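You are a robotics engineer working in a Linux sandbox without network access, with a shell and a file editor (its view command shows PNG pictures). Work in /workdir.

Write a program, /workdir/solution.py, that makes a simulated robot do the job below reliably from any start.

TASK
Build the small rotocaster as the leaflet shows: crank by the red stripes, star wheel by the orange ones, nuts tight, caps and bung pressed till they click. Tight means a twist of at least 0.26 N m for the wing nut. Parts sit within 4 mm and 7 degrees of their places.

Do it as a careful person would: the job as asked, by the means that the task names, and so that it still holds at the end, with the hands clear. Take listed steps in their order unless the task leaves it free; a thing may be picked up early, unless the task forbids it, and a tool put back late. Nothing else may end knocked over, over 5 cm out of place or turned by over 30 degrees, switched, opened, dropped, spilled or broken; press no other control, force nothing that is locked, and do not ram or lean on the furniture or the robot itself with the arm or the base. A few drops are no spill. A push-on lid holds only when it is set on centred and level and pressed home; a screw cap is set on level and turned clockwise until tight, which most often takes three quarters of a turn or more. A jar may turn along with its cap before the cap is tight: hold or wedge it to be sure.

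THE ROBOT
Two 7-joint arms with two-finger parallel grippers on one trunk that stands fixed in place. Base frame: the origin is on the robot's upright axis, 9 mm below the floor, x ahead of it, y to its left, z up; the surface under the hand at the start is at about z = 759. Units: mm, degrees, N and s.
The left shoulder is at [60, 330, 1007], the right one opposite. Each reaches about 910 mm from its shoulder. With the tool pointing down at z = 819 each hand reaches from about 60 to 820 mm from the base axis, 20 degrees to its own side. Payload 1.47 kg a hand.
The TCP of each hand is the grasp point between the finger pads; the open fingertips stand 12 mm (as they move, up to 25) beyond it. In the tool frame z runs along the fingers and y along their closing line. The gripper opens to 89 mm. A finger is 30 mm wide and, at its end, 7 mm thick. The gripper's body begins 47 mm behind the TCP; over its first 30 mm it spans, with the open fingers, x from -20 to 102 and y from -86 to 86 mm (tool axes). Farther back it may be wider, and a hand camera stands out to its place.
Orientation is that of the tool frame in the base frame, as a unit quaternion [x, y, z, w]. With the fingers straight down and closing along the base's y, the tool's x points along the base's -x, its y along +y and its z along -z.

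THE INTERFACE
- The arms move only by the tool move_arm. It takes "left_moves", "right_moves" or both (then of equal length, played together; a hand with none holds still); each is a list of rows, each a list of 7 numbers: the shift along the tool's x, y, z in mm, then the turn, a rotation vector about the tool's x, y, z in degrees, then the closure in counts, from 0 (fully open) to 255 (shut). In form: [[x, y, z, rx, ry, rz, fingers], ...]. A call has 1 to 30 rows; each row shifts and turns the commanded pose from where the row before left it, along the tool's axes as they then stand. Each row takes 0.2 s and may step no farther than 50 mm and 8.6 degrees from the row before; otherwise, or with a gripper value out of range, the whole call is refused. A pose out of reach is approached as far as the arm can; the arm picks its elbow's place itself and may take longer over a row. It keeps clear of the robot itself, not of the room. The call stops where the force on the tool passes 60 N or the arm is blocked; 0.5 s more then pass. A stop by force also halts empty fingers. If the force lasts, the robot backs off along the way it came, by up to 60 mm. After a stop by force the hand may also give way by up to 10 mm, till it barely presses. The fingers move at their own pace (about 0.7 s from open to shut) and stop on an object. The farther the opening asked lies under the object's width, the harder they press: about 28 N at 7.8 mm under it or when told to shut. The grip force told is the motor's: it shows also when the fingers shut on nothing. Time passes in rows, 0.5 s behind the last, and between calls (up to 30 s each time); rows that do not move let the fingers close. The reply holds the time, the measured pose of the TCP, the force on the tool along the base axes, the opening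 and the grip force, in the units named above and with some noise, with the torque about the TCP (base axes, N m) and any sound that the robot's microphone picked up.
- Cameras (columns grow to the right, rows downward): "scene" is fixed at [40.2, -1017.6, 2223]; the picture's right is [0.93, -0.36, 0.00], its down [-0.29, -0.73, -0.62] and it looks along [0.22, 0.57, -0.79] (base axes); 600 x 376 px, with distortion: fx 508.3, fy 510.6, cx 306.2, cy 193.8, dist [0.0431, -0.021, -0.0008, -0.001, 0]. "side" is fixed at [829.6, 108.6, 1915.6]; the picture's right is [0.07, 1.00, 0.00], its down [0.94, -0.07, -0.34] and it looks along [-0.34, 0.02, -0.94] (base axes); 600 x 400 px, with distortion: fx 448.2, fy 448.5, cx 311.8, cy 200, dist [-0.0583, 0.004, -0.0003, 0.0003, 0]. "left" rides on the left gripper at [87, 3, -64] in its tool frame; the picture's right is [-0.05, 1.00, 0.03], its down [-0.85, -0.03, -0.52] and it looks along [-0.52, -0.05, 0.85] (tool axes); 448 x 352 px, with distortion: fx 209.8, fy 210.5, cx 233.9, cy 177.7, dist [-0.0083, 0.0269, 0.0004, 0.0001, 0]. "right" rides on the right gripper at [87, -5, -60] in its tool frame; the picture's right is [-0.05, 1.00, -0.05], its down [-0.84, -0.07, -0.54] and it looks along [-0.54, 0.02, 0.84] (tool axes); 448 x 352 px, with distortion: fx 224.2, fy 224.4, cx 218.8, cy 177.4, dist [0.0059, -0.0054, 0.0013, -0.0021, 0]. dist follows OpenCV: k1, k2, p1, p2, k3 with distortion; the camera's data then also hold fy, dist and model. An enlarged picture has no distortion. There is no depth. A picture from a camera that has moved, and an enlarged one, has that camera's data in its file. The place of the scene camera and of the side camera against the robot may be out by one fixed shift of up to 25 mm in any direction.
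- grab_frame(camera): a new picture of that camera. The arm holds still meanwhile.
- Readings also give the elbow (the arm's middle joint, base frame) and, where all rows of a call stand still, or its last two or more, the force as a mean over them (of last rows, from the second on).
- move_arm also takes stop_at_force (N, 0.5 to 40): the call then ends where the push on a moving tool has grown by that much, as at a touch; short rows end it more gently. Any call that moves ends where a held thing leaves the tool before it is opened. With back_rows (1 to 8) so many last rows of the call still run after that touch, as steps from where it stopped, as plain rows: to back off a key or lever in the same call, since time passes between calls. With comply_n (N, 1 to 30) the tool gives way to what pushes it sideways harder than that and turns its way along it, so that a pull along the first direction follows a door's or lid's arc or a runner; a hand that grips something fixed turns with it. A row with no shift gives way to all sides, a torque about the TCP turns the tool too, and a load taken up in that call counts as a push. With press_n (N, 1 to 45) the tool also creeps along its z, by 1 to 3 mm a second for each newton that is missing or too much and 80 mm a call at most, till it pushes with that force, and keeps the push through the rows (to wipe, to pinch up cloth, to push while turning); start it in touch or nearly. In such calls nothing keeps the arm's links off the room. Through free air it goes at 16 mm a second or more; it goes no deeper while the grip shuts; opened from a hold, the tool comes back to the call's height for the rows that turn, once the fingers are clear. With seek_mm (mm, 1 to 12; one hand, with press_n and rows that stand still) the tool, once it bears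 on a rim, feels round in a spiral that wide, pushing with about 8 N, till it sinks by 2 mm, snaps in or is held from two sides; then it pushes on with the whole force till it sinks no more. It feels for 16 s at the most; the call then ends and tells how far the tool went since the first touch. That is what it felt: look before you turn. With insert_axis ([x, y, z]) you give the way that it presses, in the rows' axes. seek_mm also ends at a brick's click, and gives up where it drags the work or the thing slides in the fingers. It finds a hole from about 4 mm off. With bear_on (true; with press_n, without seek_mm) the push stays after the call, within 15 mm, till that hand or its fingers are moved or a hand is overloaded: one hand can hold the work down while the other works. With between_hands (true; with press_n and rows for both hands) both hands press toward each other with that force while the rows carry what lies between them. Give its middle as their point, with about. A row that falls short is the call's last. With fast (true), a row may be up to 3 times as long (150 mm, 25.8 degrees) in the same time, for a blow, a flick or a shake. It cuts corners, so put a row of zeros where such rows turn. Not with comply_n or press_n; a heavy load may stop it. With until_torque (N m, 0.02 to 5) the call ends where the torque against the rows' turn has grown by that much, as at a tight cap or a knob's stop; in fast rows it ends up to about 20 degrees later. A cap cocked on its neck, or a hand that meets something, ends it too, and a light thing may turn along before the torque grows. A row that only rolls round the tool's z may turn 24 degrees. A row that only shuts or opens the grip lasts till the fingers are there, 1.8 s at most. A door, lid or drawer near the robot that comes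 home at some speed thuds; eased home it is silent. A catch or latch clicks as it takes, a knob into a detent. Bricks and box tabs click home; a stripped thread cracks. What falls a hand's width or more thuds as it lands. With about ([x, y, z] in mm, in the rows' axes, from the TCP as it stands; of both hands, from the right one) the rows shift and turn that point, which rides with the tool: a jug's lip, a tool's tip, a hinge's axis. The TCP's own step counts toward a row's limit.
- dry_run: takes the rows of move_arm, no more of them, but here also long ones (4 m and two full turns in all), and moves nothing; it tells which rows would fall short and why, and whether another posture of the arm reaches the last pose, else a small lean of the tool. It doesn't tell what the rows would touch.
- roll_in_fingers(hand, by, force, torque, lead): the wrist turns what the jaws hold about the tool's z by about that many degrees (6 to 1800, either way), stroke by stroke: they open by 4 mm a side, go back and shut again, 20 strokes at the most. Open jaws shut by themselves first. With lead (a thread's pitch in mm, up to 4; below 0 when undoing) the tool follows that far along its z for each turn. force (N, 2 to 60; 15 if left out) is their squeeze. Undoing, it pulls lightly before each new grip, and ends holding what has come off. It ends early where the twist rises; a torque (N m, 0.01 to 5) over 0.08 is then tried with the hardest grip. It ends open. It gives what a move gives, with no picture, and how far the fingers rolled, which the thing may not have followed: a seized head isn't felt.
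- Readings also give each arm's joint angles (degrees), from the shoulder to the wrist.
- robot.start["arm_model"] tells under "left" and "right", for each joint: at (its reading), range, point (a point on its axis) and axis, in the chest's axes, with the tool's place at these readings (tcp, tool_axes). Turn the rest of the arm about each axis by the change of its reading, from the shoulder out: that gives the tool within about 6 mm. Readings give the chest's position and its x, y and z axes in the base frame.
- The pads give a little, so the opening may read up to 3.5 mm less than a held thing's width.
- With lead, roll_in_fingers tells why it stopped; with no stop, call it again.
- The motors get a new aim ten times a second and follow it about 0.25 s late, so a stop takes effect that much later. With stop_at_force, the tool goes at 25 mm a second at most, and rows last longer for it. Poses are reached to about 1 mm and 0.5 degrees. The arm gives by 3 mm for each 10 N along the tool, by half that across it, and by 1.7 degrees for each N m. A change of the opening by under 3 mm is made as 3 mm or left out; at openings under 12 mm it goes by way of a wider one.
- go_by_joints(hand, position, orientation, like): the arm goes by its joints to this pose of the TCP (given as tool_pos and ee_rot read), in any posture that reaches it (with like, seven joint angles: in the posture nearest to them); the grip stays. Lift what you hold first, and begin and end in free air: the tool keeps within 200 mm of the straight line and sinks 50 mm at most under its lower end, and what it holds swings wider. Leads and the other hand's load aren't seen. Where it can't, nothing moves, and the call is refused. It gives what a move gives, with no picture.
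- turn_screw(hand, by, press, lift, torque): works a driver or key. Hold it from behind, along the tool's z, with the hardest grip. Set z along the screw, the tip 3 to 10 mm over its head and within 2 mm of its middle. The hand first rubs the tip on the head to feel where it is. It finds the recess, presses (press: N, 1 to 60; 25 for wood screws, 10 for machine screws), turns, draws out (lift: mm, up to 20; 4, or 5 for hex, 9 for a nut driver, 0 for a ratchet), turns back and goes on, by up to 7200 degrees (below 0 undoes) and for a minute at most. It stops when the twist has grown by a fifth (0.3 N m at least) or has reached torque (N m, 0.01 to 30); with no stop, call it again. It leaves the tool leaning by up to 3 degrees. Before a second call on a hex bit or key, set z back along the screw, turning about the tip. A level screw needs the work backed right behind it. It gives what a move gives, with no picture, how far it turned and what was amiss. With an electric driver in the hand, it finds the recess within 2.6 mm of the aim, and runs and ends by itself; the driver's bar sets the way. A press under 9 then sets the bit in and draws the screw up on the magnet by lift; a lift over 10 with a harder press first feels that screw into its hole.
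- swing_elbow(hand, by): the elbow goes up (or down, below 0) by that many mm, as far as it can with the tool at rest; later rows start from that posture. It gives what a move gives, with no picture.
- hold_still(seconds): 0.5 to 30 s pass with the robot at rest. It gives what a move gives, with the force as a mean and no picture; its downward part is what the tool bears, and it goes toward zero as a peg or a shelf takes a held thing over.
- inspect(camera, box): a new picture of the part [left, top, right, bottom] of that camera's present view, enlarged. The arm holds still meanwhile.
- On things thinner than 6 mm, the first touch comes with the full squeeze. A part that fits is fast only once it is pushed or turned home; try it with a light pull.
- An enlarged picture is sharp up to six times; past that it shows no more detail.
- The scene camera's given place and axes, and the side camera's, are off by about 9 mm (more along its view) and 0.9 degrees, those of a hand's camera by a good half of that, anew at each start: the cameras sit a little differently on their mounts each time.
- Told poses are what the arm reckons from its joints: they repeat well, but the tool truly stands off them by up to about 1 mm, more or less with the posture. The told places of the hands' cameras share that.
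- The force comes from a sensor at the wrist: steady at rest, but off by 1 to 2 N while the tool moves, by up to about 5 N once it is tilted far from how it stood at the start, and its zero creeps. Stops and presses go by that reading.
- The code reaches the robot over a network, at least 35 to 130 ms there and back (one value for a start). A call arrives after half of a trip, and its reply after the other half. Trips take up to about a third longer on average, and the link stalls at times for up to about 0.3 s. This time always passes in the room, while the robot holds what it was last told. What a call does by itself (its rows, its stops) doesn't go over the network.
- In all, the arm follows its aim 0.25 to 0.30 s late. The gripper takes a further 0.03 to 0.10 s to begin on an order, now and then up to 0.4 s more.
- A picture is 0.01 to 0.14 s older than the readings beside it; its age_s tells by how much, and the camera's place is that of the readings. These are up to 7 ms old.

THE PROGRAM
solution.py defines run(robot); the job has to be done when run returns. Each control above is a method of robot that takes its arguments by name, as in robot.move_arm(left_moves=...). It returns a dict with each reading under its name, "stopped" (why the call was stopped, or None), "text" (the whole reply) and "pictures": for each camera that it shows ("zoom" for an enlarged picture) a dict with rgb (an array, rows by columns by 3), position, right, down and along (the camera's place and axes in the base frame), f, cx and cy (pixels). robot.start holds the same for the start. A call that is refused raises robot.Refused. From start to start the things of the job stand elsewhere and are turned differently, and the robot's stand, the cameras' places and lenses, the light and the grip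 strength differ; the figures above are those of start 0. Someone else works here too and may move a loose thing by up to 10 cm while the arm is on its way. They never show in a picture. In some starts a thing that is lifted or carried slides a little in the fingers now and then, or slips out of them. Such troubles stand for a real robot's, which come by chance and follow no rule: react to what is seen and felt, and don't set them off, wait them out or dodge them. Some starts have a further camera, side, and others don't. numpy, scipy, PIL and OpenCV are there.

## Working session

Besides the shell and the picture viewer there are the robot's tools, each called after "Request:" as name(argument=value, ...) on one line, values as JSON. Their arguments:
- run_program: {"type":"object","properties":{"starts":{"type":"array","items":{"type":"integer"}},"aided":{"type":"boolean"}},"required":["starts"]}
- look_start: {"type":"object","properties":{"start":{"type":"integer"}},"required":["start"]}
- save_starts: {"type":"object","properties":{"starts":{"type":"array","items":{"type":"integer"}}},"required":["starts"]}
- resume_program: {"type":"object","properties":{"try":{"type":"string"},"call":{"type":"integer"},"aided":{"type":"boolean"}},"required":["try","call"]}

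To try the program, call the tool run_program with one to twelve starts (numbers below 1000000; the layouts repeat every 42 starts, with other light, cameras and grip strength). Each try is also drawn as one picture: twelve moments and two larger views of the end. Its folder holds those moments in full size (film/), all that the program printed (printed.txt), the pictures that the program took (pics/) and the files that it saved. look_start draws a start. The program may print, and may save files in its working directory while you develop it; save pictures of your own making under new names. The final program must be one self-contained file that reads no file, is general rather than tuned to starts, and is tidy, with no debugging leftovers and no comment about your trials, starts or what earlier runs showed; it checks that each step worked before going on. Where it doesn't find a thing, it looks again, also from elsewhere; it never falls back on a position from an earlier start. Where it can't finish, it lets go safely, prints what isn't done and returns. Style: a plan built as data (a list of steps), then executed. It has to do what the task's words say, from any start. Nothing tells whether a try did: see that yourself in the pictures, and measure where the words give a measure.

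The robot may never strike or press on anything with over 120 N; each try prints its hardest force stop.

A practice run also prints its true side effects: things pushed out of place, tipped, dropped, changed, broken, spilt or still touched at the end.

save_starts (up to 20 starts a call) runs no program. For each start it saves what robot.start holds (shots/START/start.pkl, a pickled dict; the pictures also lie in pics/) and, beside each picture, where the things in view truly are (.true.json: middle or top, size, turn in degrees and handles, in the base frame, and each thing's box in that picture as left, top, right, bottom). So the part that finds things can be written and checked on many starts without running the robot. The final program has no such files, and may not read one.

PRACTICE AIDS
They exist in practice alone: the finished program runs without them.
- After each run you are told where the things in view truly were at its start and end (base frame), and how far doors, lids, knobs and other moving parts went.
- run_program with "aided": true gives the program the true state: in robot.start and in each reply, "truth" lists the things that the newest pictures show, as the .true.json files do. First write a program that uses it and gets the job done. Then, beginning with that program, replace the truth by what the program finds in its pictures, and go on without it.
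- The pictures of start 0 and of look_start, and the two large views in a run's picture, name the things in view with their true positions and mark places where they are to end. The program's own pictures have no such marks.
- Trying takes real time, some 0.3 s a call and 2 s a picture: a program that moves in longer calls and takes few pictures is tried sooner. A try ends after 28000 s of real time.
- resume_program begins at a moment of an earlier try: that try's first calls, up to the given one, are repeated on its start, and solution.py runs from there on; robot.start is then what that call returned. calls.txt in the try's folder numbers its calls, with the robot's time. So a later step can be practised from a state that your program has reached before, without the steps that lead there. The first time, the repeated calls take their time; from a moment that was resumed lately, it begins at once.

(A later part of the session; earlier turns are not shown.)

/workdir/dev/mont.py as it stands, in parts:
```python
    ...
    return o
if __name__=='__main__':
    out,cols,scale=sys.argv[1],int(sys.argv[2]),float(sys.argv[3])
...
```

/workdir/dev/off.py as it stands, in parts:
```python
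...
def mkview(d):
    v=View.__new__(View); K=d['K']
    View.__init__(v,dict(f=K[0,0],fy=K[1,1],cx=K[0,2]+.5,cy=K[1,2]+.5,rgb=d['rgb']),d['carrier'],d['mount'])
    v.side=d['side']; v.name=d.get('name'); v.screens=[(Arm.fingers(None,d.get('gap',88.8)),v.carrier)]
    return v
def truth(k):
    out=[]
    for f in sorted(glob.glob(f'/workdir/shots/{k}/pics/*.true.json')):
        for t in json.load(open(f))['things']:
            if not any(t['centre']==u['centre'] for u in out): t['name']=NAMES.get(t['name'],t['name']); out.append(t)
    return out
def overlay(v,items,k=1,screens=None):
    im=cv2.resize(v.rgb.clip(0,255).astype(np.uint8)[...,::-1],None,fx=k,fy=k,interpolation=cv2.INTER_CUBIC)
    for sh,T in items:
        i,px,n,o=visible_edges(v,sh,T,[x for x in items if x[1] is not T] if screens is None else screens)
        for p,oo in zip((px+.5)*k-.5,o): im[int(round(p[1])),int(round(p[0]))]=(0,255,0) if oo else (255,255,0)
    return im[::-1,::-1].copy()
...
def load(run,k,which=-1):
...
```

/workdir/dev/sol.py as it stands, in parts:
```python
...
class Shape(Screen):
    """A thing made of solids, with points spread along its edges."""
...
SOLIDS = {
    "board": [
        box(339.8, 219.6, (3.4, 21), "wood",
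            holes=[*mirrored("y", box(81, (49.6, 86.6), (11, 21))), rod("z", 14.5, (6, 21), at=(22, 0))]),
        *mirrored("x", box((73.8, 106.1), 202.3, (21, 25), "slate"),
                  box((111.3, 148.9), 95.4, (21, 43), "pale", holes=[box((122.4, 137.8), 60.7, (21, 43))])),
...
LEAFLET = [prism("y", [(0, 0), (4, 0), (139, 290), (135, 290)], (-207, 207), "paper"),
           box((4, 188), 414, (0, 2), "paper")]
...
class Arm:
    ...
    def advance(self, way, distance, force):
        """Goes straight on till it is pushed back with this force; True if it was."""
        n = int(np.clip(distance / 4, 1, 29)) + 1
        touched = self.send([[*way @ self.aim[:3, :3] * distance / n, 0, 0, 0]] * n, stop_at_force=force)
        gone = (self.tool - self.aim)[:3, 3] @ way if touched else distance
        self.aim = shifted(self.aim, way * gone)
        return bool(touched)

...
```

```bash
cd /workdir && cut -c1-230 runs/010_start4/log.txt | sed 's/the call was stopped//; s/stop_at_force/saf/' | head -130
```

```text
[2s c2 p0]    go_b l {} ->   [ 259.9  620.5 1120. ] F [-0.2  0.  -0.1] M [ 0.01 -0.03  0.  ] g 88.8
[4s c4 p0]    go_b r {} ->   [ 259.7 -619.8 1119.6] F [ 0.3  0.1 -0.2] M [-0.01  0.04  0.  ] g 88.8
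[6s c6 p0]    swin l {'by': 200} ->  {'left hand out of reach, approached as far as the arm can': 'row 1'} [ 308.1  505.5 1096.5] F [-0.1  0.2  0.3] M [-0.02  0.01  0.  ] g 0.0
[12s c11 p2]    swin l {'by': 200} ->  {'left hand out of reach, approached as far as the arm can': 'row 1'} [ 537.6  465.2 1096.7] F [0.2 0.3 0.5] M [-0.02  0.03  0.  ] g 0.0
[14s c14 p3]    swin l {'by': 200} ->  {'left hand out of reach, approached as far as the arm can': 'row 1'} [ 610.9  166.  1096.1] F [-0.3  0.5 -0.1] M [-0.07 -0.03  0.04] g 0.0
[20s c20 p5]    swin r {'by': 200} ->  {'right hand out of reach, approached as far as the arm can': 'row 1'} [ 302.9 -507.  1091.6] F [0.  0.1 0.3] M [-0.01  0.02  0.  ] g 0.0
[26s c25 p7]    swin r {'by': 200} ->  {'right hand out of reach, approached as far as the arm can': 'row 1'} [ 535.4 -469.8 1092. ] F [0.1 0.1 0.3] M [-0.02  0.    0.02] g 0.0
[28s c28 p8]    swin r {'by': 200} ->  {'right hand out of reach, approached as far as the arm can': 'row 1'} [ 610.8 -170.8 1091.7] F [0.3 0.2 0. ] M [-0.03  0.03  0.03] g 0.0
[30s c31 p9]    swin r {'by': 200} ->  {'right hand out of reach, approached as far as the arm can': 'row 1'} [ 478.9 -168.5 1091. ] F [ 0.1 -0.1  0. ] M [0.01 0.01 0.01] g 0.0
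[52s c36 p11]    swin r {'by': 200} ->  {'right hand out of reach, approached as far as the arm can': 'row 1'} [507.8 117.2 877.3] F [0.1 0.  0.1] M [0.   0.   0.01] g 0.0
[74s c59 p21]    swin l {'by': 200} ->  {'left hand out of reach, approached as far as the arm can': 'row 1'} [529.  225.6 869.5] F [-0.1  0.8  0. ] M [-0.1  -0.02  0.04] g 0.0
[76s c62 p22]    swin l {'by': 200} ->  {'left hand out of reach, approached as far as the arm can': 'row 1'} [561.9 138.2 870.8] F [-0.3  0.3 -0.2] M [-0.03 -0.04  0.  ] g 0.0
[97s c65 p24] 0.97 754.93 []
[97s c65 p24] == STATE peg
[98s c65 p24] plan right 3.55
[110s c68 p25]    fit peg [-0.11 -0.31 -0.51] [ 0.06  0.   -0.14] sup 0.96
[113s c73 p25]    move r {'saf': 7} ->   [ 827.9 -395.9  802.8] F [0.1 0.2 0.1] M [-0.02  0.03 -0.01] g 33.6
[119s c77 p26]    fit peg [ 2.21  0.5  -1.1 ] [0.12 0.06 0.05] sup 0.88
[119s c78 p27]    fit board [-0.09 -0.19 -0.04] [ 0.   -0.   -0.01] sup 0.92
[121s c80 p28]    fit peg [ 0.19  0.01 -0.25] [ 0.08 -0.26  0.03] sup 0.85
[121s c80 p28]    fit board [ 0.01 -0.41  0.44] [ 0.05  0.   -0.11] sup 0.66
[123s c82 p28]    move r {'saf': 5} -> stopped in row 6 (right hand): the force on the tool changed by as much as was asked; the commanded pose now l  [505.4 177.3 809.8] F [ 0.2 -0.1  0.7] M [0.   0.05 0.  ] g 13.2
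[123s c82 p28] LEFT peg 4.09 of 14.57 M [0.   0.05 0.  ]
[124s c83 p28]    move r {'press_n': 14} ->   [505.5 177.3 809.8] F [-5.1 -6.4 13.5] M [-0.17  0.23 -0.01] g 13.2
[125s c84 p28] pressed: left 4.09
[127s c88 p29]    fit peg [-1.47 -0.04  0.17] [-0.08 -0.84  0.15] sup 0.96
[127s c88 p29] ON BOARD [21.96 -0.47 32.55] bottom 8.97
[127s c88 p29] == STATE orange-side rest
[128s c88 p29] plan left 0.08
[131s c90 p29]    swin r {'by': 200} ->  {'right hand out of reach, approached as far as the arm can': 'row 1'} [ 262.8 -619.3 1123.9] F [0.2 0.  0.2] M [0.   0.02 0.  ] g 35.2
[132s c92 p30]    fit rest [-0.61 -0.03  0.77] [ 0.   -0.    0.07] sup 0.85
[134s c94 p30]    move l {'saf': 7} ->   [392.2 628.4 856.8] F [-0.4 -0.1  0. ] M [ 0.02 -0.06  0.  ] g 49.2
[140s c98 p31]    fit rest [-0.02  0.   -0.72] [0.02 0.31 0.03] sup 0.9
[140s c99 p32]    fit board [-0.63 -0.05  0.  ] [ 0.   -0.    0.05] sup 0.78
[142s c101 p33]    fit rest [ 0.1  -0.06 -0.09] [0.07 0.02 0.07] sup 0.89
[142s c101 p33]    fit board [ 1.25 -0.18 -0.19] [ 0.   -0.02  0.05] sup 0.87
[145s c106 p33]    move l {'saf': 5} -> stopped in row 4 (left hand): the force on the tool changed by as much as was asked; the commanded pose now li  [526.9 242.7 876.7] F [-0.6  0.  -1.2] M [ 0.  -0.1  0. ] g 35.2
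[145s c106 p33] LEFT orange-side rest 7.89 of 9.71 M [ 0.  -0.1  0. ]
[160s c107 p33]    move l {'press_n': 10, 'seek_mm': 3} ->  {'the left tool went since the first touch': '[-6.4, -1.1, -0.7]'} [520.2 240.7 865.8] F [5.5 1.  7.7] M [ 0.24 -0.13 -0.51] g 35.2
[162s c109 p33]    move l {'saf': 5} -> stopped in row 2 (left hand): the force on the tool changed by as much as was asked; the commanded pose now li  [518.9 240.4 865.7] F [0.3 0.3 1.5] M [ 0.    0.01 -0.02] g 35.2
[162s c109 p33] LEFT orange-side rest -3.11 of 9.71 M [ 0.    0.01 -0.02]
[163s c110 p33]    move l {'press_n': 14} ->   [520.3 240.2 865.5] F [-3.6  1.4 13.1] M [0.01 0.16 0.02] g 35.2
[164s c111 p33] pressed: left -3.31
[166s c115 p34]    fit rest [0.2  0.23 0.01] [-0.01  0.28  0.31] sup 0.91
[166s c115 p34] ON BOARD [  5.18 -66.69  67.36] bottom 6.96
[166s c115 p34] == STATE plain-side rest
[167s c115 p34] plan left 0.08
[169s c117 p34]    swin l {'by': 200} ->  {'left hand out of reach, approached as far as the arm can': 'row 1'} [372.5 544.2 914.4] F [-0.3 -0.2  0.1] M [ 0.02 -0.04  0.  ] g 65.2
[169s c118 p35]    fit rest [-1.4   0.25  0.43] [0.   0.   0.03] sup 0.92
[172s c123 p35]    move l {'saf': 7} ->   [371.8 545.8 856.9] F [-0.2  0.   0.1] M [ 0.   -0.04  0.  ] g 55.2
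[177s c127 p36]    fit rest [-0.55  0.01 -0.69] [0.16 0.6  0.09] sup 0.91
[177s c128 p37]    fit board [-1.87  1.37 -0.  ] [ 0.01  0.   -1.67] sup 0.7
[179s c130 p38]    fit rest [-0.03 -0.02 -0.  ] [ 0.09 -0.02  0.07] sup 0.92
[179s c130 p38]    fit board [ 0.21  0.12 -0.14] [ 0.01 -0.02  0.  ] sup 0.83
[180s c132 p38]    move l {'saf': 5} -> stopped in row 4 (left hand): the force on the tool changed by as much as was asked; the commanded pose now li  [533.6 108.5 876.1] F [-0.8 -0.1 -1.3] M [-0.02 -0.01 -0.01] g 35.2
[180s c132 p38] LEFT plain-side rest 7.33 of 9.71 M [-0.02 -0.01 -0.01]
[197s c133 p38]    move l {'press_n': 10, 'seek_mm': 3} ->  {'the left tool went since the first touch': '[-1.7, -1.8, -0.9]'} [531.8 106.5 865.2] F [-5.3  7.7  7.2] M [ 0.44 -0.05  0.65] g 35.2
[199s c135 p38]    move l {'saf': 5} -> stopped in row 2 (left hand): the force on the tool changed by as much as was asked; the commanded pose now li  [531.9 106.1 865.2] F [-0.4 -0.1 -0.4] M [ 0.   -0.06  0.02] g 35.2
[199s c135 p38] LEFT plain-side rest -3.57 of 9.71 M [ 0.   -0.06  0.02]
[200s c136 p38]    move l {'press_n': 14} ->   [532.1 105.9 865.6] F [-7.4  3.5 14. ] M [0.15 0.09 0.1 ] g 35.2
[201s c137 p38] pressed: left -3.17
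[204s c141 p39]    fit rest [-0.28 -0.9   0.44] [-1.13  0.29 -0.57] sup 0.94
[204s c141 p39] ON BOARD [ 2.15 68.59 66.74] bottom 6.49
[204s c141 p39] == STATE red-side upright
[204s c141 p39] plan right 0.43
[206s c143 p39]    swin l {'by': 200} ->  {'left hand out of reach, approached as far as the arm can': 'row 1'} [ 261.1  620.3 1119.7] F [-0.4  0.   0.2] M [-0.01 -0.07  0.01] g 57.2
[208s c145 p40]    fit upright [-0.56 -0.52 -1.52] [-0.02  0.    0.2 ] sup 0.91
[211s c150 p40]    move r {'saf': 7} ->   [ 743.9 -201.   888.9] F [ 0.  -0.4  0. ] M [ 0.07 -0.01  0.01] g 34.4
[221s c154 p40]    swin r {'by': 200} ->  {'right hand out of reach, approached as far as the arm can': 'row 1'} [401.1 163.3 956.2] F [ 0.2  0.1 -0.1] M [-0.02  0.03  0.  ] g 14.8
[221s c155 p41]    fit upright [-0.08  0.63  0.3 ] [-0.01  0.6   0.04] sup 0.89
[221s c156 p42]    fit board [-0.26 -1.66 -0.04] [-0.03 -0.    0.22] sup 0.88
[223s c158 p43]    fit upright [-0.2  -0.18  0.13] [ 0.38 -0.06 -0.01] sup 0.85
[223s c158 p43]    fit board [0.16 0.12 0.07] [-0.01  0.    0.07] sup 0.92
[228s c161 p43]    move r {'saf': 5} -> stopped in row 11 (right hand): the force on the tool changed by as much as was asked; the commanded pose now   [399.5 163.7 890. ] F [ 0.1 -0.1  0.6] M [0.01 0.02 0.  ] g 14.8
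[228s c161 p43] LEFT red-side upright -2.29 of 31.08 M [0.01 0.02 0.  ]
[230s c162 p43]    move r {'press_n': 14} ->   [400.2 163.9 890. ] F [-2.6 -5.3 13.4] M [-0.09  0.27  0.04] g 14.8
[232s c163 p43] pressed: left -2.29
[234s c167 p44]    fit upright [ 0.62 -0.27  0.74] [0.25 1.35 0.38] sup 0.89
[234s c167 p44] ON BOARD [129.43  -0.86  78.81] bottom 6.94
[234s c167 p44] == STATE plain-side upright
[235s c167 p44] plan right 14.38
[237s c169 p45]    fit upright [ 0.79 -0.01  0.13] [ 0.15  0.   -0.15] sup 0.87
[240s c174 p45]    move r {'saf': 7} ->   [ 730.5 -144.   887.5] F [0.  0.  0.2] M [0.01 0.01 0.  ] g 34.0
[247s c178 p46]    fit upright [-0.45  0.37  0.17] [0.26 0.63 0.25] sup 0.85
[247s c179 p47]    fit board [0.11 0.33 0.11] [ 0.02  0.   -0.02] sup 0.78
[249s c181 p48]    fit upright [-0.08  0.12  0.02] [-0.16 -0.01 -0.1 ] sup 0.84
[249s c181 p48]    fit board [0.24 1.02 0.66] [ 0.07  0.   -0.07] sup 0.93
[254s c186 p48]    move r {'saf': 5} -> stopped in row 4 (right hand): the force on the tool changed by as much as was asked; the commanded pose now l  [652.4 182.6 918.9] F [-0.3  1.1 -0.5] M [ 0.2   0.   -0.03] g 14.8
[254s c186 p48] LEFT plain-side upright 28.61 of 31.08 M [ 0.2   0.   -0.03]
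[282s c187 p48]    move r {'press_n': 10, 'seek_mm': 3} ->  {'the right tool went since the first touch': '[-2.6, -4.1, -0.3]'} [650.5 177.2 887.8] F [-1.4 -1.2  9.2] M [0.2  0.15 0.44] g 14.8
[285s c189 p48]    move r {'saf': 5} -> stopped in row 2 (right hand): the force on the tool changed by as much as was asked; the commanded pose now l  [650.4 177.3 887.8] F [1.5 1.1 0.7] M [0.28 0.09 0.33] g 14.8
[285s c189 p48] LEFT plain-side upright -2.49 of 31.08 M [0.28 0.09 0.33]
[287s c190 p48]    move r {'press_n': 14} ->   [650.4 177.1 887.8] F [-1.1 -0.4 13.5] M [0.01 0.31 0.39] g 14.8
[288s c191 p48] pressed: left -2.49
[291s c195 p49]    fit upright [ 0.   0.2 -0.3] [ 0.76 -0.05 -0.87] sup 0.9
[291s c195 p49] ON BOARD [-128.66    3.98   79.38] bottom 8.18
[291s c195 p49] == STATE outer frame
[291s c195 p49] plan left 0.81
[296s c198 p50]    fit outer frame [ 0.01 -0.62  0.27] [-0.01 -0.    0.06] sup 0.89
[298s c201 p50]    move l {'saf': 7} ->   [714.7 602.7 786.3] F [-0.2  0.3  0.3] M [-0.05 -0.04  0.02] g 33.2
[303s c205 p51]    fit outer frame [-0.19 -0.21  0.42] [ 0.08 -0.6   0.08] sup 0.85
[304s c206 p52]    fit board [2.22 1.93 0.29] [-0.16  0.    1.24] sup 0.87
[305s c208 p53]    fit outer frame [ 0.05 -0.01 -0.04] [ 0.05 -0.    0.02] sup 0.84
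[305s c208 p53]    fit board [-0.01  0.31  0.24] [-0.01 -0.   -0.05] sup 0.85
[308s c210 p53]    move l {'saf': 5} -> stopped in row 6 (left hand): the force on the tool changed by as much as was asked; the commanded pose now li  [624.9 217.6 915.4] F [-0.3  0.5 -0.8] M [-0.03 -0.17  0.02] g 13.6
[308s c210 p53] LEFT outer frame 2.61 of 11.66 M [-0.03 -0.17  0.02]
[310s c211 p53]    move l {'press_n': 14} ->   [626.7 217.1 911.8] F [-2.3  1.8 13. ] M [-0.4   0.01 -0.04] g 13.6
[311s c212 p53] pressed: left -0.99
[314s c216 p54]    fit outer frame [-0.21  0.7   0.94] [-0.11 -0.75  0.01] sup 0.91
[314s c216 p54] ON BOARD [  9.65  -0.06 141.96] bottom 127.49
[314s c216 p54] == STATE inner frame
[316s c216 p54] plan left 8.33
[320s c218 p55]    fit inner frame [ 0.64 -0.57 -0.05] [ 0.   -0.    0.09] sup 0.81
[322s c220 p55]    move l {'saf': 7} ->   [462.  406.7 795.9] F [-0.5  0.1  0.1] M [-0.02 -0.07  0.  ] g 32.0
[327s c224 p56]    fit inner frame [-0.29 -0.   -0.11] [0.07 0.23 0.11] sup 0.78
[328s c225 p57]    fit board [-0.29  0.45  0.  ] [-0.   -0.   -0.13] sup 0.83
[329s c227 p58]    fit inner frame [0.2  0.02 0.18] [ 0.05 -0.   -0.06] sup 0.76
[329s c227 p58]    fit outer frame [ 0.34 -0.16 -0.38] [ 0.02 -0.06  0.09] sup 0.8
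[334s c232 p58]    move l {'saf': 5} -> stopped in row 6 (left hand): the force on the tool changed by as much as was asked; the commanded pose now li  [561.4 123.1 920.6] F [-0.4  0.2  0.9] M [-0.04  0.01 -0.01] g 11.6
[334s c232 p58] LEFT inner frame -0.38 of 11.66 M [-0.04  0.01 -0.01]
[336s c233 p58]    move l {'press_n': 14} ->   [562.  122.8 920.3] F [-4.8  2.4 12.9] M [ 0.    0.31 -0.03] g 11.6
[337s c234 p58] pressed: left -0.68
[341s c238 p59]    fit inner frame [-0.21  0.05  0.13] [ 0.16 -0.02  0.06] sup 0.83
[341s c238 p59] ON BOARD [ -1.02 -10.31 161.82] bottom 127.58
[341s c238 p59] == STATE end
```

View /workdir/runs/010_start4/film.png

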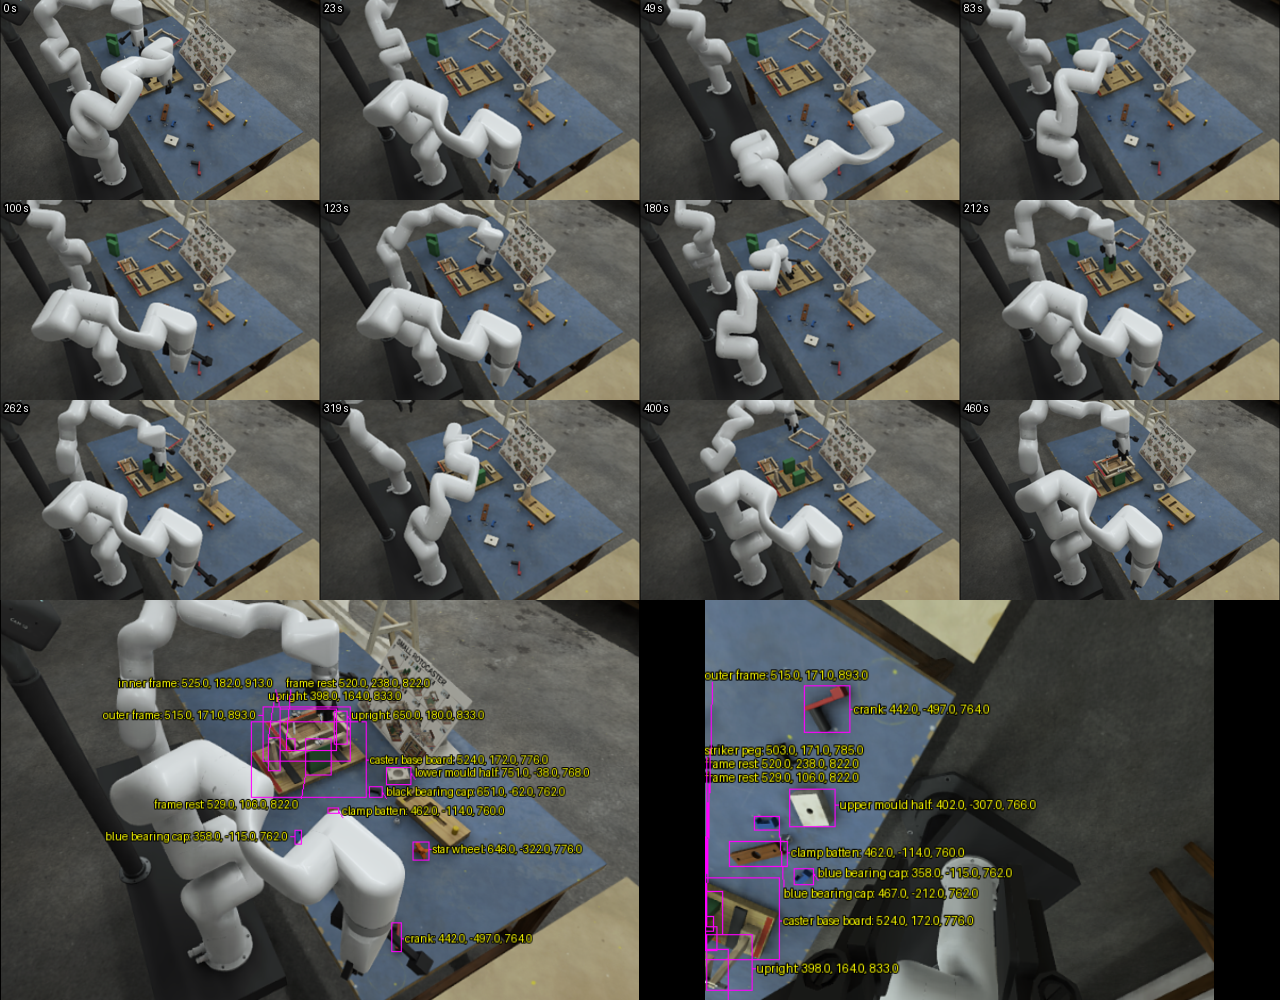

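```bash
cd /workdir && grep -n -i -E "sound|click|thud|heard|micro" runs/010_start*/texts.txt | cut -c1-250 | head -20; awk '/^106 /,/^108 /' runs/010_start4/texts.txt | grep -v right_ | cut -c1-400; cat > dev/lg.sh <<'EOF'
#!/bin/bash
# lg.sh run from to
grep -v -E "swin [lr]" /workdir/runs/$1/log.txt | awk "/STATE $2/,/STATE ${3:-zzz}/" | sed -E "s/stop_at_force/saf/; s/stopped in row ([0-9]+) \((left|right) hand\): the force on the tool changed[^[]*/TOUCH /; s/ +/ /g; s/'//g; s/\[ /[/g; s/ \]/]/g; s/^\[[0-9]+s /[/" | cut -c1-220
EOF
chmod +x dev/lg.sh; dev/lg.sh 010_start1 peg | grep -v "saf: 7} -> \["
```

```text
106 move_arm {'stop_at_force': 5} 
 clock: 214.4
left_tool_pos: [526.9, 242.7, 876.7]
left_ee_rot: [0.999, 0.032, -0.005, 0.001]
left_contact_force: [-0.6, 0.0, -1.2]
left_moment: [0.0, -0.1, 0.0]
left_finger_gap: 35.2
left_grasp_force: 27.5
left_joint angles: [125.2, -20.4, -111.0, 122.2, -23.6, 53.2, 31.6]
left_elbow: [169.1, 400.1, 1275.1]
left joints allow a turn about the tool's z of: [230.0, -150.0]
chest position: [0.1, 0.1, 1006.9]
chest axes: [[1.0, 0.0, 0.0], [0.0, 1.0, -0.0001], [0.0, 0.0001, 1.0]]
stopped in row 4 (left hand): the force on the tool changed by as much as was asked; the commanded pose now lies on the row's line, as far along as the tool got
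107 move_arm {'press_n': 10, 'insert_axis': [0.008031484782429182, -0.002601096314085295, 0.999964364140122], 'seek_mm': 3} 
 clock: 232.3
left_tool_pos: [520.2, 240.7, 865.8]
left_ee_rot: [0.999, 0.048, 0.004, 0.004]
left_contact_force: [5.5, 1.0, 7.7]
left_mean force: [-1.06, -0.66, 6.74]
left_moment: [0.24, -0.13, -0.51]
left_finger_gap: 35.2
left_grasp_force: 27.6
left_joint angles: [122.8, -21.0, -108.8, 125.2, -25.8, 50.2, 35.2]
left_elbow: [167.0, 405.0, 1273.8]
left joints allow a turn about the tool's z of: [240.0, -150.0]
the left tool went since the first touch: [-6.4, -1.1, -0.7]
chest position: [0.1, 0.1, 1006.9]
chest axes: [[1.0, 0.0, 0.0], [0.0, 1.0, 0.0], [0.0, 0.0, 1.0]]
108 move_arm {} 
[c95 p34] == STATE peg
[c95 p34] plan left 0.08
[c100 p35] fit peg [-0.61 0.72 -0.84] [0.01 -0.01 -2.61] sup 0.94
[c108 p36] fit peg [0.99 0.2 -0.8] [-0.19 -0.64 0.] sup 0.88
[c109 p37] fit board [0.41 0.02 0.] [0. 0. -0.01] sup 0.89
[c111 p38] fit peg [0.09 0.01 -0.1] [-0.06 -0.03 -0.] sup 0.83
[c111 p38] fit board [0.27 -0.04 -0.18] [-0. -0. 0.03] sup 0.78
[c113 p38] move l {saf: 5} -> TOUCH [469.9 46.5 816.1] F [0.1 0.1 0.1] M [0.02 0. 0.01] g 14.8
[c113 p38] LEFT peg 2.4 of 16.12 M [0.02 0. 0.01]
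[c114 p38] move l {press_n: 14} -> [470.1 46.5 816.1] F [-4.1 3.1 13.] M [0.07 0.18 0.02] g 14.8
[c115 p38] pressed: left 2.4
[c119 p39] fit peg [-0.32 -0.06 -0.27] [-0.02 -1.05 0.11] sup 0.96
[c119 p39] ON BOARD [21.56 0.23 32.15] bottom 8.53
[c119 p39] == STATE orange-side rest
[c119 p39] plan left 0.08
[c121 p40] fit rest [-1.18 0.49 0.66] [0. -0.01 -1.16] sup 0.86
[c130 p41] fit rest [-0.72 0.27 -0.95] [0.1 0.75 0.18] sup 0.9
[c131 p42] fit board [1.06 -0.09 0.] [-0. -0. 0.07] sup 0.79
[c133 p43] fit rest [-0.01 0.04 -0.07] [0.07 -0.02 0.11] sup 0.83
[c133 p43] fit board [0.14 -0.03 -0.41] [-0. -0.02 0.07] sup 0.83
[c138 p43] move l {saf: 5} -> TOUCH [491.7 122.4 889.4] F [-0.4 -0.1 -1.4] M [-0.02 0.07 0.02] g 38.9
[c138 p43] LEFT orange-side rest 9.82 of 10.75 M [-0.02 0.07 0.02]
[c139 p43] move l {press_n: 10, seek_mm: 3} -> stopped in row 5 (left hand): it sank and bears again, or is held from two sides; the commanded pose is now th {the left tool went since the first touch: [-1.2, -0.1, -12.0]
[c141 p43] move l {saf: 5} -> TOUCH [490.2 121.5 877.3] F [0. 0.2 -1.6] M [-0.04 -0.01 0.01] g 38.9
[c141 p43] LEFT orange-side rest -2.28 of 10.75 M [-0.04 -0.01 0.01]
[c142 p43] move l {press_n: 14} -> [490. 121.1 876.9] F [-7.2 3.4 13.] M [0.1 0.08 0.03] g 38.9
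[c143 p43] pressed: left -2.68
[c147 p44] fit rest [0.04 -0.13 1.18] [-0.09 -0.13 -0.05] sup 0.83
[c147 p44] ON BOARD [1.62 -67.86 67.19] bottom 7.56
[c147 p44] == STATE plain-side rest
[c147 p44] plan left 0.47
[c149 p44] go_b l {} -> [283.2 528.1 931.] F [-0.1 0. 0.4] M [0. -0.02 0.01] g 69.2
[c150 p45] fit rest [-0.08 -0.42 1.43] [-0. 0. -0.01] sup 0.86
[c160 p46] fit rest [-0.45 0.26 3.37] [-0.03 -0.27 0.03] sup 0.87
[c161 p47] fit board [2.41 0.44 -0.01] [-0. -0. -0.01] sup 0.79
[c163 p48] fit rest [-0.05 -0.05 0.05] [-0.01 -0.05 0.02] sup 0.86
[c163 p48] fit board [-0.04 -0.32 -0.02] [-0.01 -0.02 0.05] sup 0.86
[c165 p48] move l {saf: 5} -> TOUCH [497.2 -24.9 893.2] F [0.3 -0.3 0.] M [0.02 0.06 0.01] g 38.9
[c165 p48] LEFT plain-side rest 9.11 of 10.75 M [0.02 0.06 0.01]
[c166 p48] move l {press_n: 10, seek_mm: 3} -> {the left tool went since the first touch: [-1.2, 0.0, -4.4]} [496.2 -25.1 888.7] F [3. 2.8 5.4] M [0.21 -0.07 0.01] g 38.9
[c168 p48] move l {saf: 5} -> TOUCH [494. -25.7 888.7] F [-0.1 1.2 -0.4] M [0.14 0.02 -0.03] g 38.9
[c168 p48] LEFT plain-side rest 4.61 of 10.75 M [0.14 0.02 -0.03]
[c169 p48] move l {press_n: 14} -> [496.5 -25.9 886.9] F [1.1 4.7 10.3] M [0.32 0.33 -0.16] g 38.9
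[c170 p48] pressed: left 2.81
[c174 p49] fit rest [0.13 0.04 1.77] [0.44 2.1 -0.12] sup 0.45
[c174 p49] ON BOARD [0.52 69.01 71.67] bottom 10.8
[c174 p49] == STATE red-side upright
[c174 p49] plan right 0.43
[c177 p49] go_b l {} -> [259.7 619.9 1119.7] F [0.3 -0.2 -0.2] M [0.02 0.03 0.01] g 61.3
[c180 p50] fit upright [-0.14 -0.21 -0.93] [0.06 -0. -0.48] sup 0.87
[c187 p51] fit upright [-2.74 0.52 1.64] [-0.2 0.74 0.04] sup 0.82
[c188 p52] fit board [1.66 -1.31 0.23] [-0. -0. 0.02] sup 0.82
[c190 p53] fit upright [1.25 -0.36 -0.57] [-0.2 1.06 -0.03] sup 0.72
[c190 p53] fit board [-0.45 0.55 0.74] [0.02 -0. -0.15] sup 0.89
[c195 p53] move r {saf: 5} -> TOUCH [354.5 38. 940.8] F [-0.4 0.3 0.7] M [0. -0.01 0.] g 16.0
[c195 p53] LEFT red-side upright 33.39 of 34.39 M [0. -0.01 0.]
[c196 p53] move r {press_n: 10, seek_mm: 3} -> {the right tool went since the first touch: [-0.1, 1.2, -1.9]} [354.8 39.3 939.] F [-2. -4.7 7.8] M [-0.36 0.12 0.43] g 16.5
[c198 p53] move r {saf: 5} -> TOUCH [354.5 40.1 938.9] F [0.3 -0.3 0.3] M [-0.19 -0.06 0.14] g 16.5
[c198 p53] LEFT red-side upright 31.49 of 34.39 M [-0.19 -0.06 0.14]
[c199 p53] move r {press_n: 10, seek_mm: 3} -> {the right tool went since the first touch: [-0.6, -0.6, -1.7]} [353.8 39.9 937.5] F [-0.6 0.3 6.9] M [0.1 0.06 0.78] g 17.1
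[c201 p53] move r {saf: 5} -> TOUCH [353.1 39.2 937.4] F [0. 1.8 0.2] M [0.12 0. 0.38] g 16.5
[c201 p53] LEFT red-side upright 29.99 of 34.39 M [0.12 0. 0.38]
[c202 p53] move r {press_n: 14} -> [354.5 39.1 937.2] F [-2.6 -1.8 14.3] M [0.08 0.16 0.7] g 16.8
[c203 p53] pressed: left 29.79
[c207 p54] fit upright [-0.23 -0.6 -0.04] [1.96 1.05 0.37] sup 0.51
[c207 p54] ON BOARD [130.12 -2.45 108.82] bottom 37.31
[c207 p54] == STATE plain-side upright
[c207 p54] plan right 1.47
[c209 p55] fit upright [0.1 -0.15 -0.43] [-0.13 -0. 0.49] sup 0.82
[c218 p56] fit upright [-3.77 0.55 2.62] [-0.32 0.57 -0.02] sup 0.64
[c219 p57] fit board [0.93 -0.41 0.25] [-0.01 -0. 0.06] sup 0.78
[c221 p58] fit upright [-0.54 -0.26 0.3] [0.07 -0.1 -0.02] sup 0.65
[c221 p58] fit board [-0.86 -0.03 0.99] [-0.01 0.01 -0.02] sup 0.89
[c224 p58] move r {saf: 5} -> TOUCH [632.8 58.7 937.7] F [0. -0.4 0.4] M [-0.08 -0.12 -0.02] g 16.0
[c224 p58] LEFT plain-side upright 28.05 of 34.39 M [-0.08 -0.12 -0.02]
[c225 p58] move r {press_n: 14} -> [633.2 58.5 937.6] F [-1.8 -0.3 12.9] M [-0.26 0.04 -0.05] g 16.0
[c226 p58] pressed: left 27.95
[c230 p59] fit upright [-2.51 -0.82 2.63] [0.34 -1.1 -0.27] sup 0.61
[c230 p59] ON BOARD [-130.33 1.01 103.94] bottom 32.65
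[c230 p59] == STATE outer frame
[c230 p59] plan left 0.5
[c234 p60] fit outer frame [0.77 0.35 0.05] [0. -0. -0.04] sup 0.85
[c241 p61] fit outer frame [1.48 -0.08 -0.17] [0.13 -1.45 -0.1] sup 0.79
[c242 p62] fit board [0.46 0.58 0.] [-0. -0. -0.06] sup 0.8
[c244 p63] fit outer frame [-0.15 -0.03 -0.13] [0.17 -0.26 0.02] sup 0.78
[c244 p63] fit board [0.05 -0.43 0.92] [0.01 0. 0.18] sup 0.87
[c249 p63] move l {saf: 5} -> TOUCH [382.9 -2. 934.7] F [-0.7 0.4 1.4] M [-0.2 -0.02 0.03] g 15.1
[c249 p63] LEFT outer frame 10.84 of 12.9 M [-0.2 -0.02 0.03]
[c250 p63] move l {press_n: 10, seek_mm: 3} -> stopped in row 5 (left hand): it sank and bears again, or is held from two sides; the commanded pose is now th {the left tool went since the first touch: [-0.3, -0.1, -15.1]
[c252 p63] move l {saf: 5} -> TOUCH [382.9 -1.9 918.8] F [-0.5 0.4 -0.4] M [-0.14 0.11 0.04] g 15.1
[c252 p63] LEFT outer frame -5.06 of 12.9 M [-0.14 0.11 0.04]
[c253 p63] move l {press_n: 14} -> [383.4 -3.1 914.8] F [-3.5 1.7 10.3] M [0.25 -0.65 0.31] g 15.7
[c254 p63] pressed: left -9.06
[c258 p64] fit outer frame [-0.01 2.51 -0.49] [-1.64 0.22 -0.38] sup 0.53
[c258 p64] ON BOARD [7.23 0.08 153.81] bottom 117.13
[c258 p64] == STATE inner frame
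[c258 p64] plan left 3.33
[c260 p65] fit inner frame [0.21 -0.62 0.67] [0. 0. -0.28] sup 0.76
[c262 p65] move l {saf: 7} -> TOUCH [396.4 339.5 797.] F [-0.4 -0.1 1.3] M [0.06 -0.02 0.01] g 33.6
[c262 p65] Traceback (most recent call last):
 File "solution.py", line 1645, in run
 take(b,t,p); home,way=insert(b,step,p); arm=p.arm
 ~~~~^^^^^^^
 File "solution.py", line 1491, in take
 raise Trouble(f"the fingers met something on their way round the {thing.name}")
<run_path>.Trouble: the fingers met something on their way round the inner frame

[c262 p65] == STATE end
```

View /workdir/runs/010_start1/film.png

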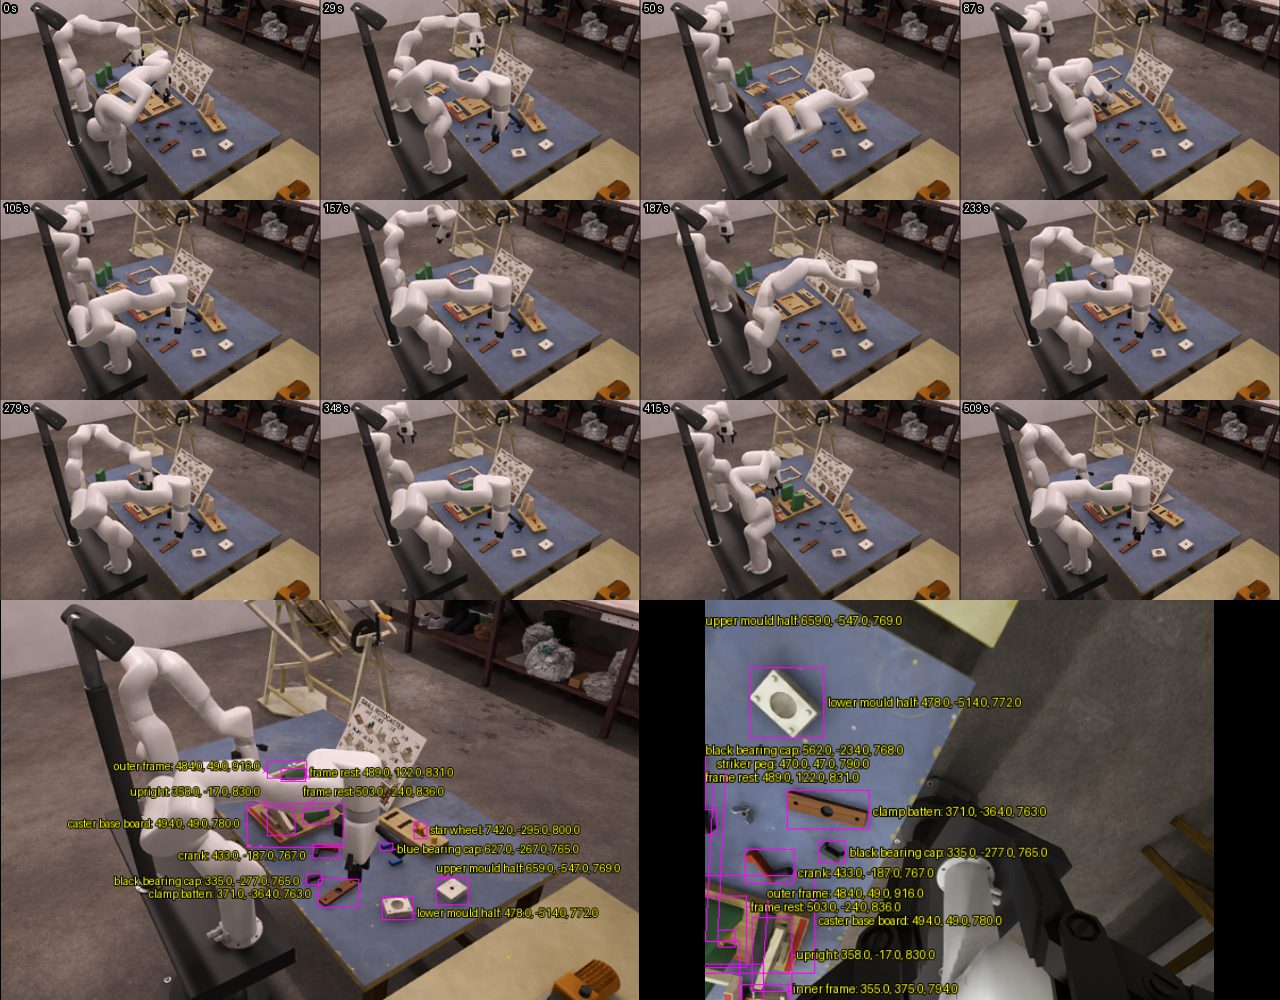

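```bash
cd /workdir && cat dev/mont.py | head -20; cat > dev/show.py <<'EOF'
from off import *
def show(run,idx,out='/tmp/s.png',k=1.5,cols=3,raw=False):
    D,S=pickle.load(open(f'/workdir/runs/{run}/data.pkl','rb')); sc=S[-1]['scale']; sh={}; ims=[]
    def shape(n):
        if n not in sh: sh[n]=Shape(LEAFLET) if n=='leaflet' else Shape(SOLIDS[n],sc)
        return sh[n]
    for i in idx:
        d=D[i-1]; v=mkview(d); v.mount=d['cal']; last={}
        for n,T,U in d['fits']:
            if n in SOLIDS: last[n]=U
        items=[] if raw else [(shape(n),U) for n,U in last.items()]
        im=overlay(v,items,k*448/v.size[0]); cv2.putText(im,f'p{i}',(4,18),0,.6,(0,255,255),2); ims.append(im)
    h=max(i.shape[0] for i in ims); w=max(i.shape[1] for i in ims); cols=min(cols,len(ims)); rows=-(-len(ims)//cols)
    M=np.zeros((rows*h,cols*w,3),np.uint8)
    for j,im in enumerate(ims): M[j//cols*h:j//cols*h+im.shape[0],j%cols*w:j%cols*w+im.shape[1]]=im
    cv2.imwrite(out,M)
if __name__=='__main__':
    a=sys.argv[2:]; o={}
    for x in [x for x in a if '=' in x]: o[x.split('=')[0]]=eval(x.split('=')[1])
    show(sys.argv[1],[int(x) for x in a if '=' not in x],**o)
EOF
cd dev; python3 show.py 010_start1 43 48 51 53 58 59 k=1.4
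python3 - <<'EOF'
from off import *
import collections
A=collections.defaultdict(list)
for k in range(20):
    tr=truth(k); s=tr[0]['size'][0]/340; s=(tr[0]['size'][0]+tr[0]['size'][1])/560
    for t in tr:
        if t['tilt']<5: A[t['name']].append(np.r_[np.array(t['size'])/s,(np.array(t['foot_top_z'])-tr[0]['foot_top_z'][0])/s])
for n,a in A.items(): print(n,len(a),np.mean(a,0))
EOF
grep -A3 -E "^(94|123|150|174) " ../runs/010_start4/texts.txt | grep -E "left_ee|^[0-9]"; grep -E "^(150|174) " -A12 ../runs/010_start4/texts.txt | grep right_ee
```

```text
import sys,cv2,numpy as np
def mont(ims,cols,scale=1.0):
    ims=[cv2.resize(i,None,fx=scale,fy=scale,interpolation=cv2.INTER_CUBIC if scale>1 else cv2.INTER_AREA) if scale!=1 else i for i in ims]
    h=max(i.shape[0] for i in ims);w=max(i.shape[1] for i in ims)
    rows=(len(ims)+cols-1)//cols
    o=np.zeros((rows*h,cols*w,3),np.uint8)
    for k,i in enumerate(ims):
        if i.ndim==2: i=np.dstack([i]*3)
        o[k//cols*h:k//cols*h+i.shape[0],k%cols*w:k%cols*w+i.shape[1]]=i
    return o
if __name__=='__main__':
    out,cols,scale=sys.argv[1],int(sys.argv[2]),float(sys.argv[3])
    ims=[]
    for f in sys.argv[4:]:
        i=cv2.imread(f)
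        cv2.putText(i,f.split('/')[-1][:-4] if 'shots' not in f else f.split('/')[1],(2,12),0,0.45,(0,255,255),1)
        ims.append(i)
    cv2.imwrite(out,mont(ims,cols,scale))
board 20 [339.9  220.1   42.98   0.    43.13]
upright 40 [ 59.96  15.14 141.7    8.11 149.98]
rest 40 [ 80.05  35.91 118.75   0.   118.75]
peg 20 [14.14 13.55 47.11  0.   47.12]
outer frame 20 [303.04 170.15  27.94   0.    28.04]
inner frame 20 [150.07 197.1   69.08   0.    69.13]
star wheel 19 [43.21 14.14 43.21  5.83 49.03]
crank 20 [54.   71.08 18.08  0.   18.28]
lower mould 20 [70.08 54.   26.95  0.   27.09]
upper mould 20 [70.08 54.   22.07  0.05 22.22]
batten 20 [128.05  31.98  10.01   0.    10.11]
blue cap 3 [38.6  14.12 20.34  0.   20.34]
black cap 6 [39.   14.13 20.22  0.15 20.39]
94 move_arm {'stop_at_force': 7} 
left_ee_rot: [0.351, 0.936, 0.0, -0.002]
123 move_arm {'stop_at_force': 7} 
left_ee_rot: [0.858, -0.513, 0.0, 0.001]
150 move_arm {'stop_at_force': 7} 
left_ee_rot: [0.879, 0.476, -0.001, 0.0]
174 move_arm {'stop_at_force': 7} 
left_ee_rot: [0.879, 0.476, -0.001, 0.0]
right_ee_rot: [0.994, 0.093, 0.063, -0.006]
right_ee_rot: [0.92, 0.087, 0.381, -0.035]
```

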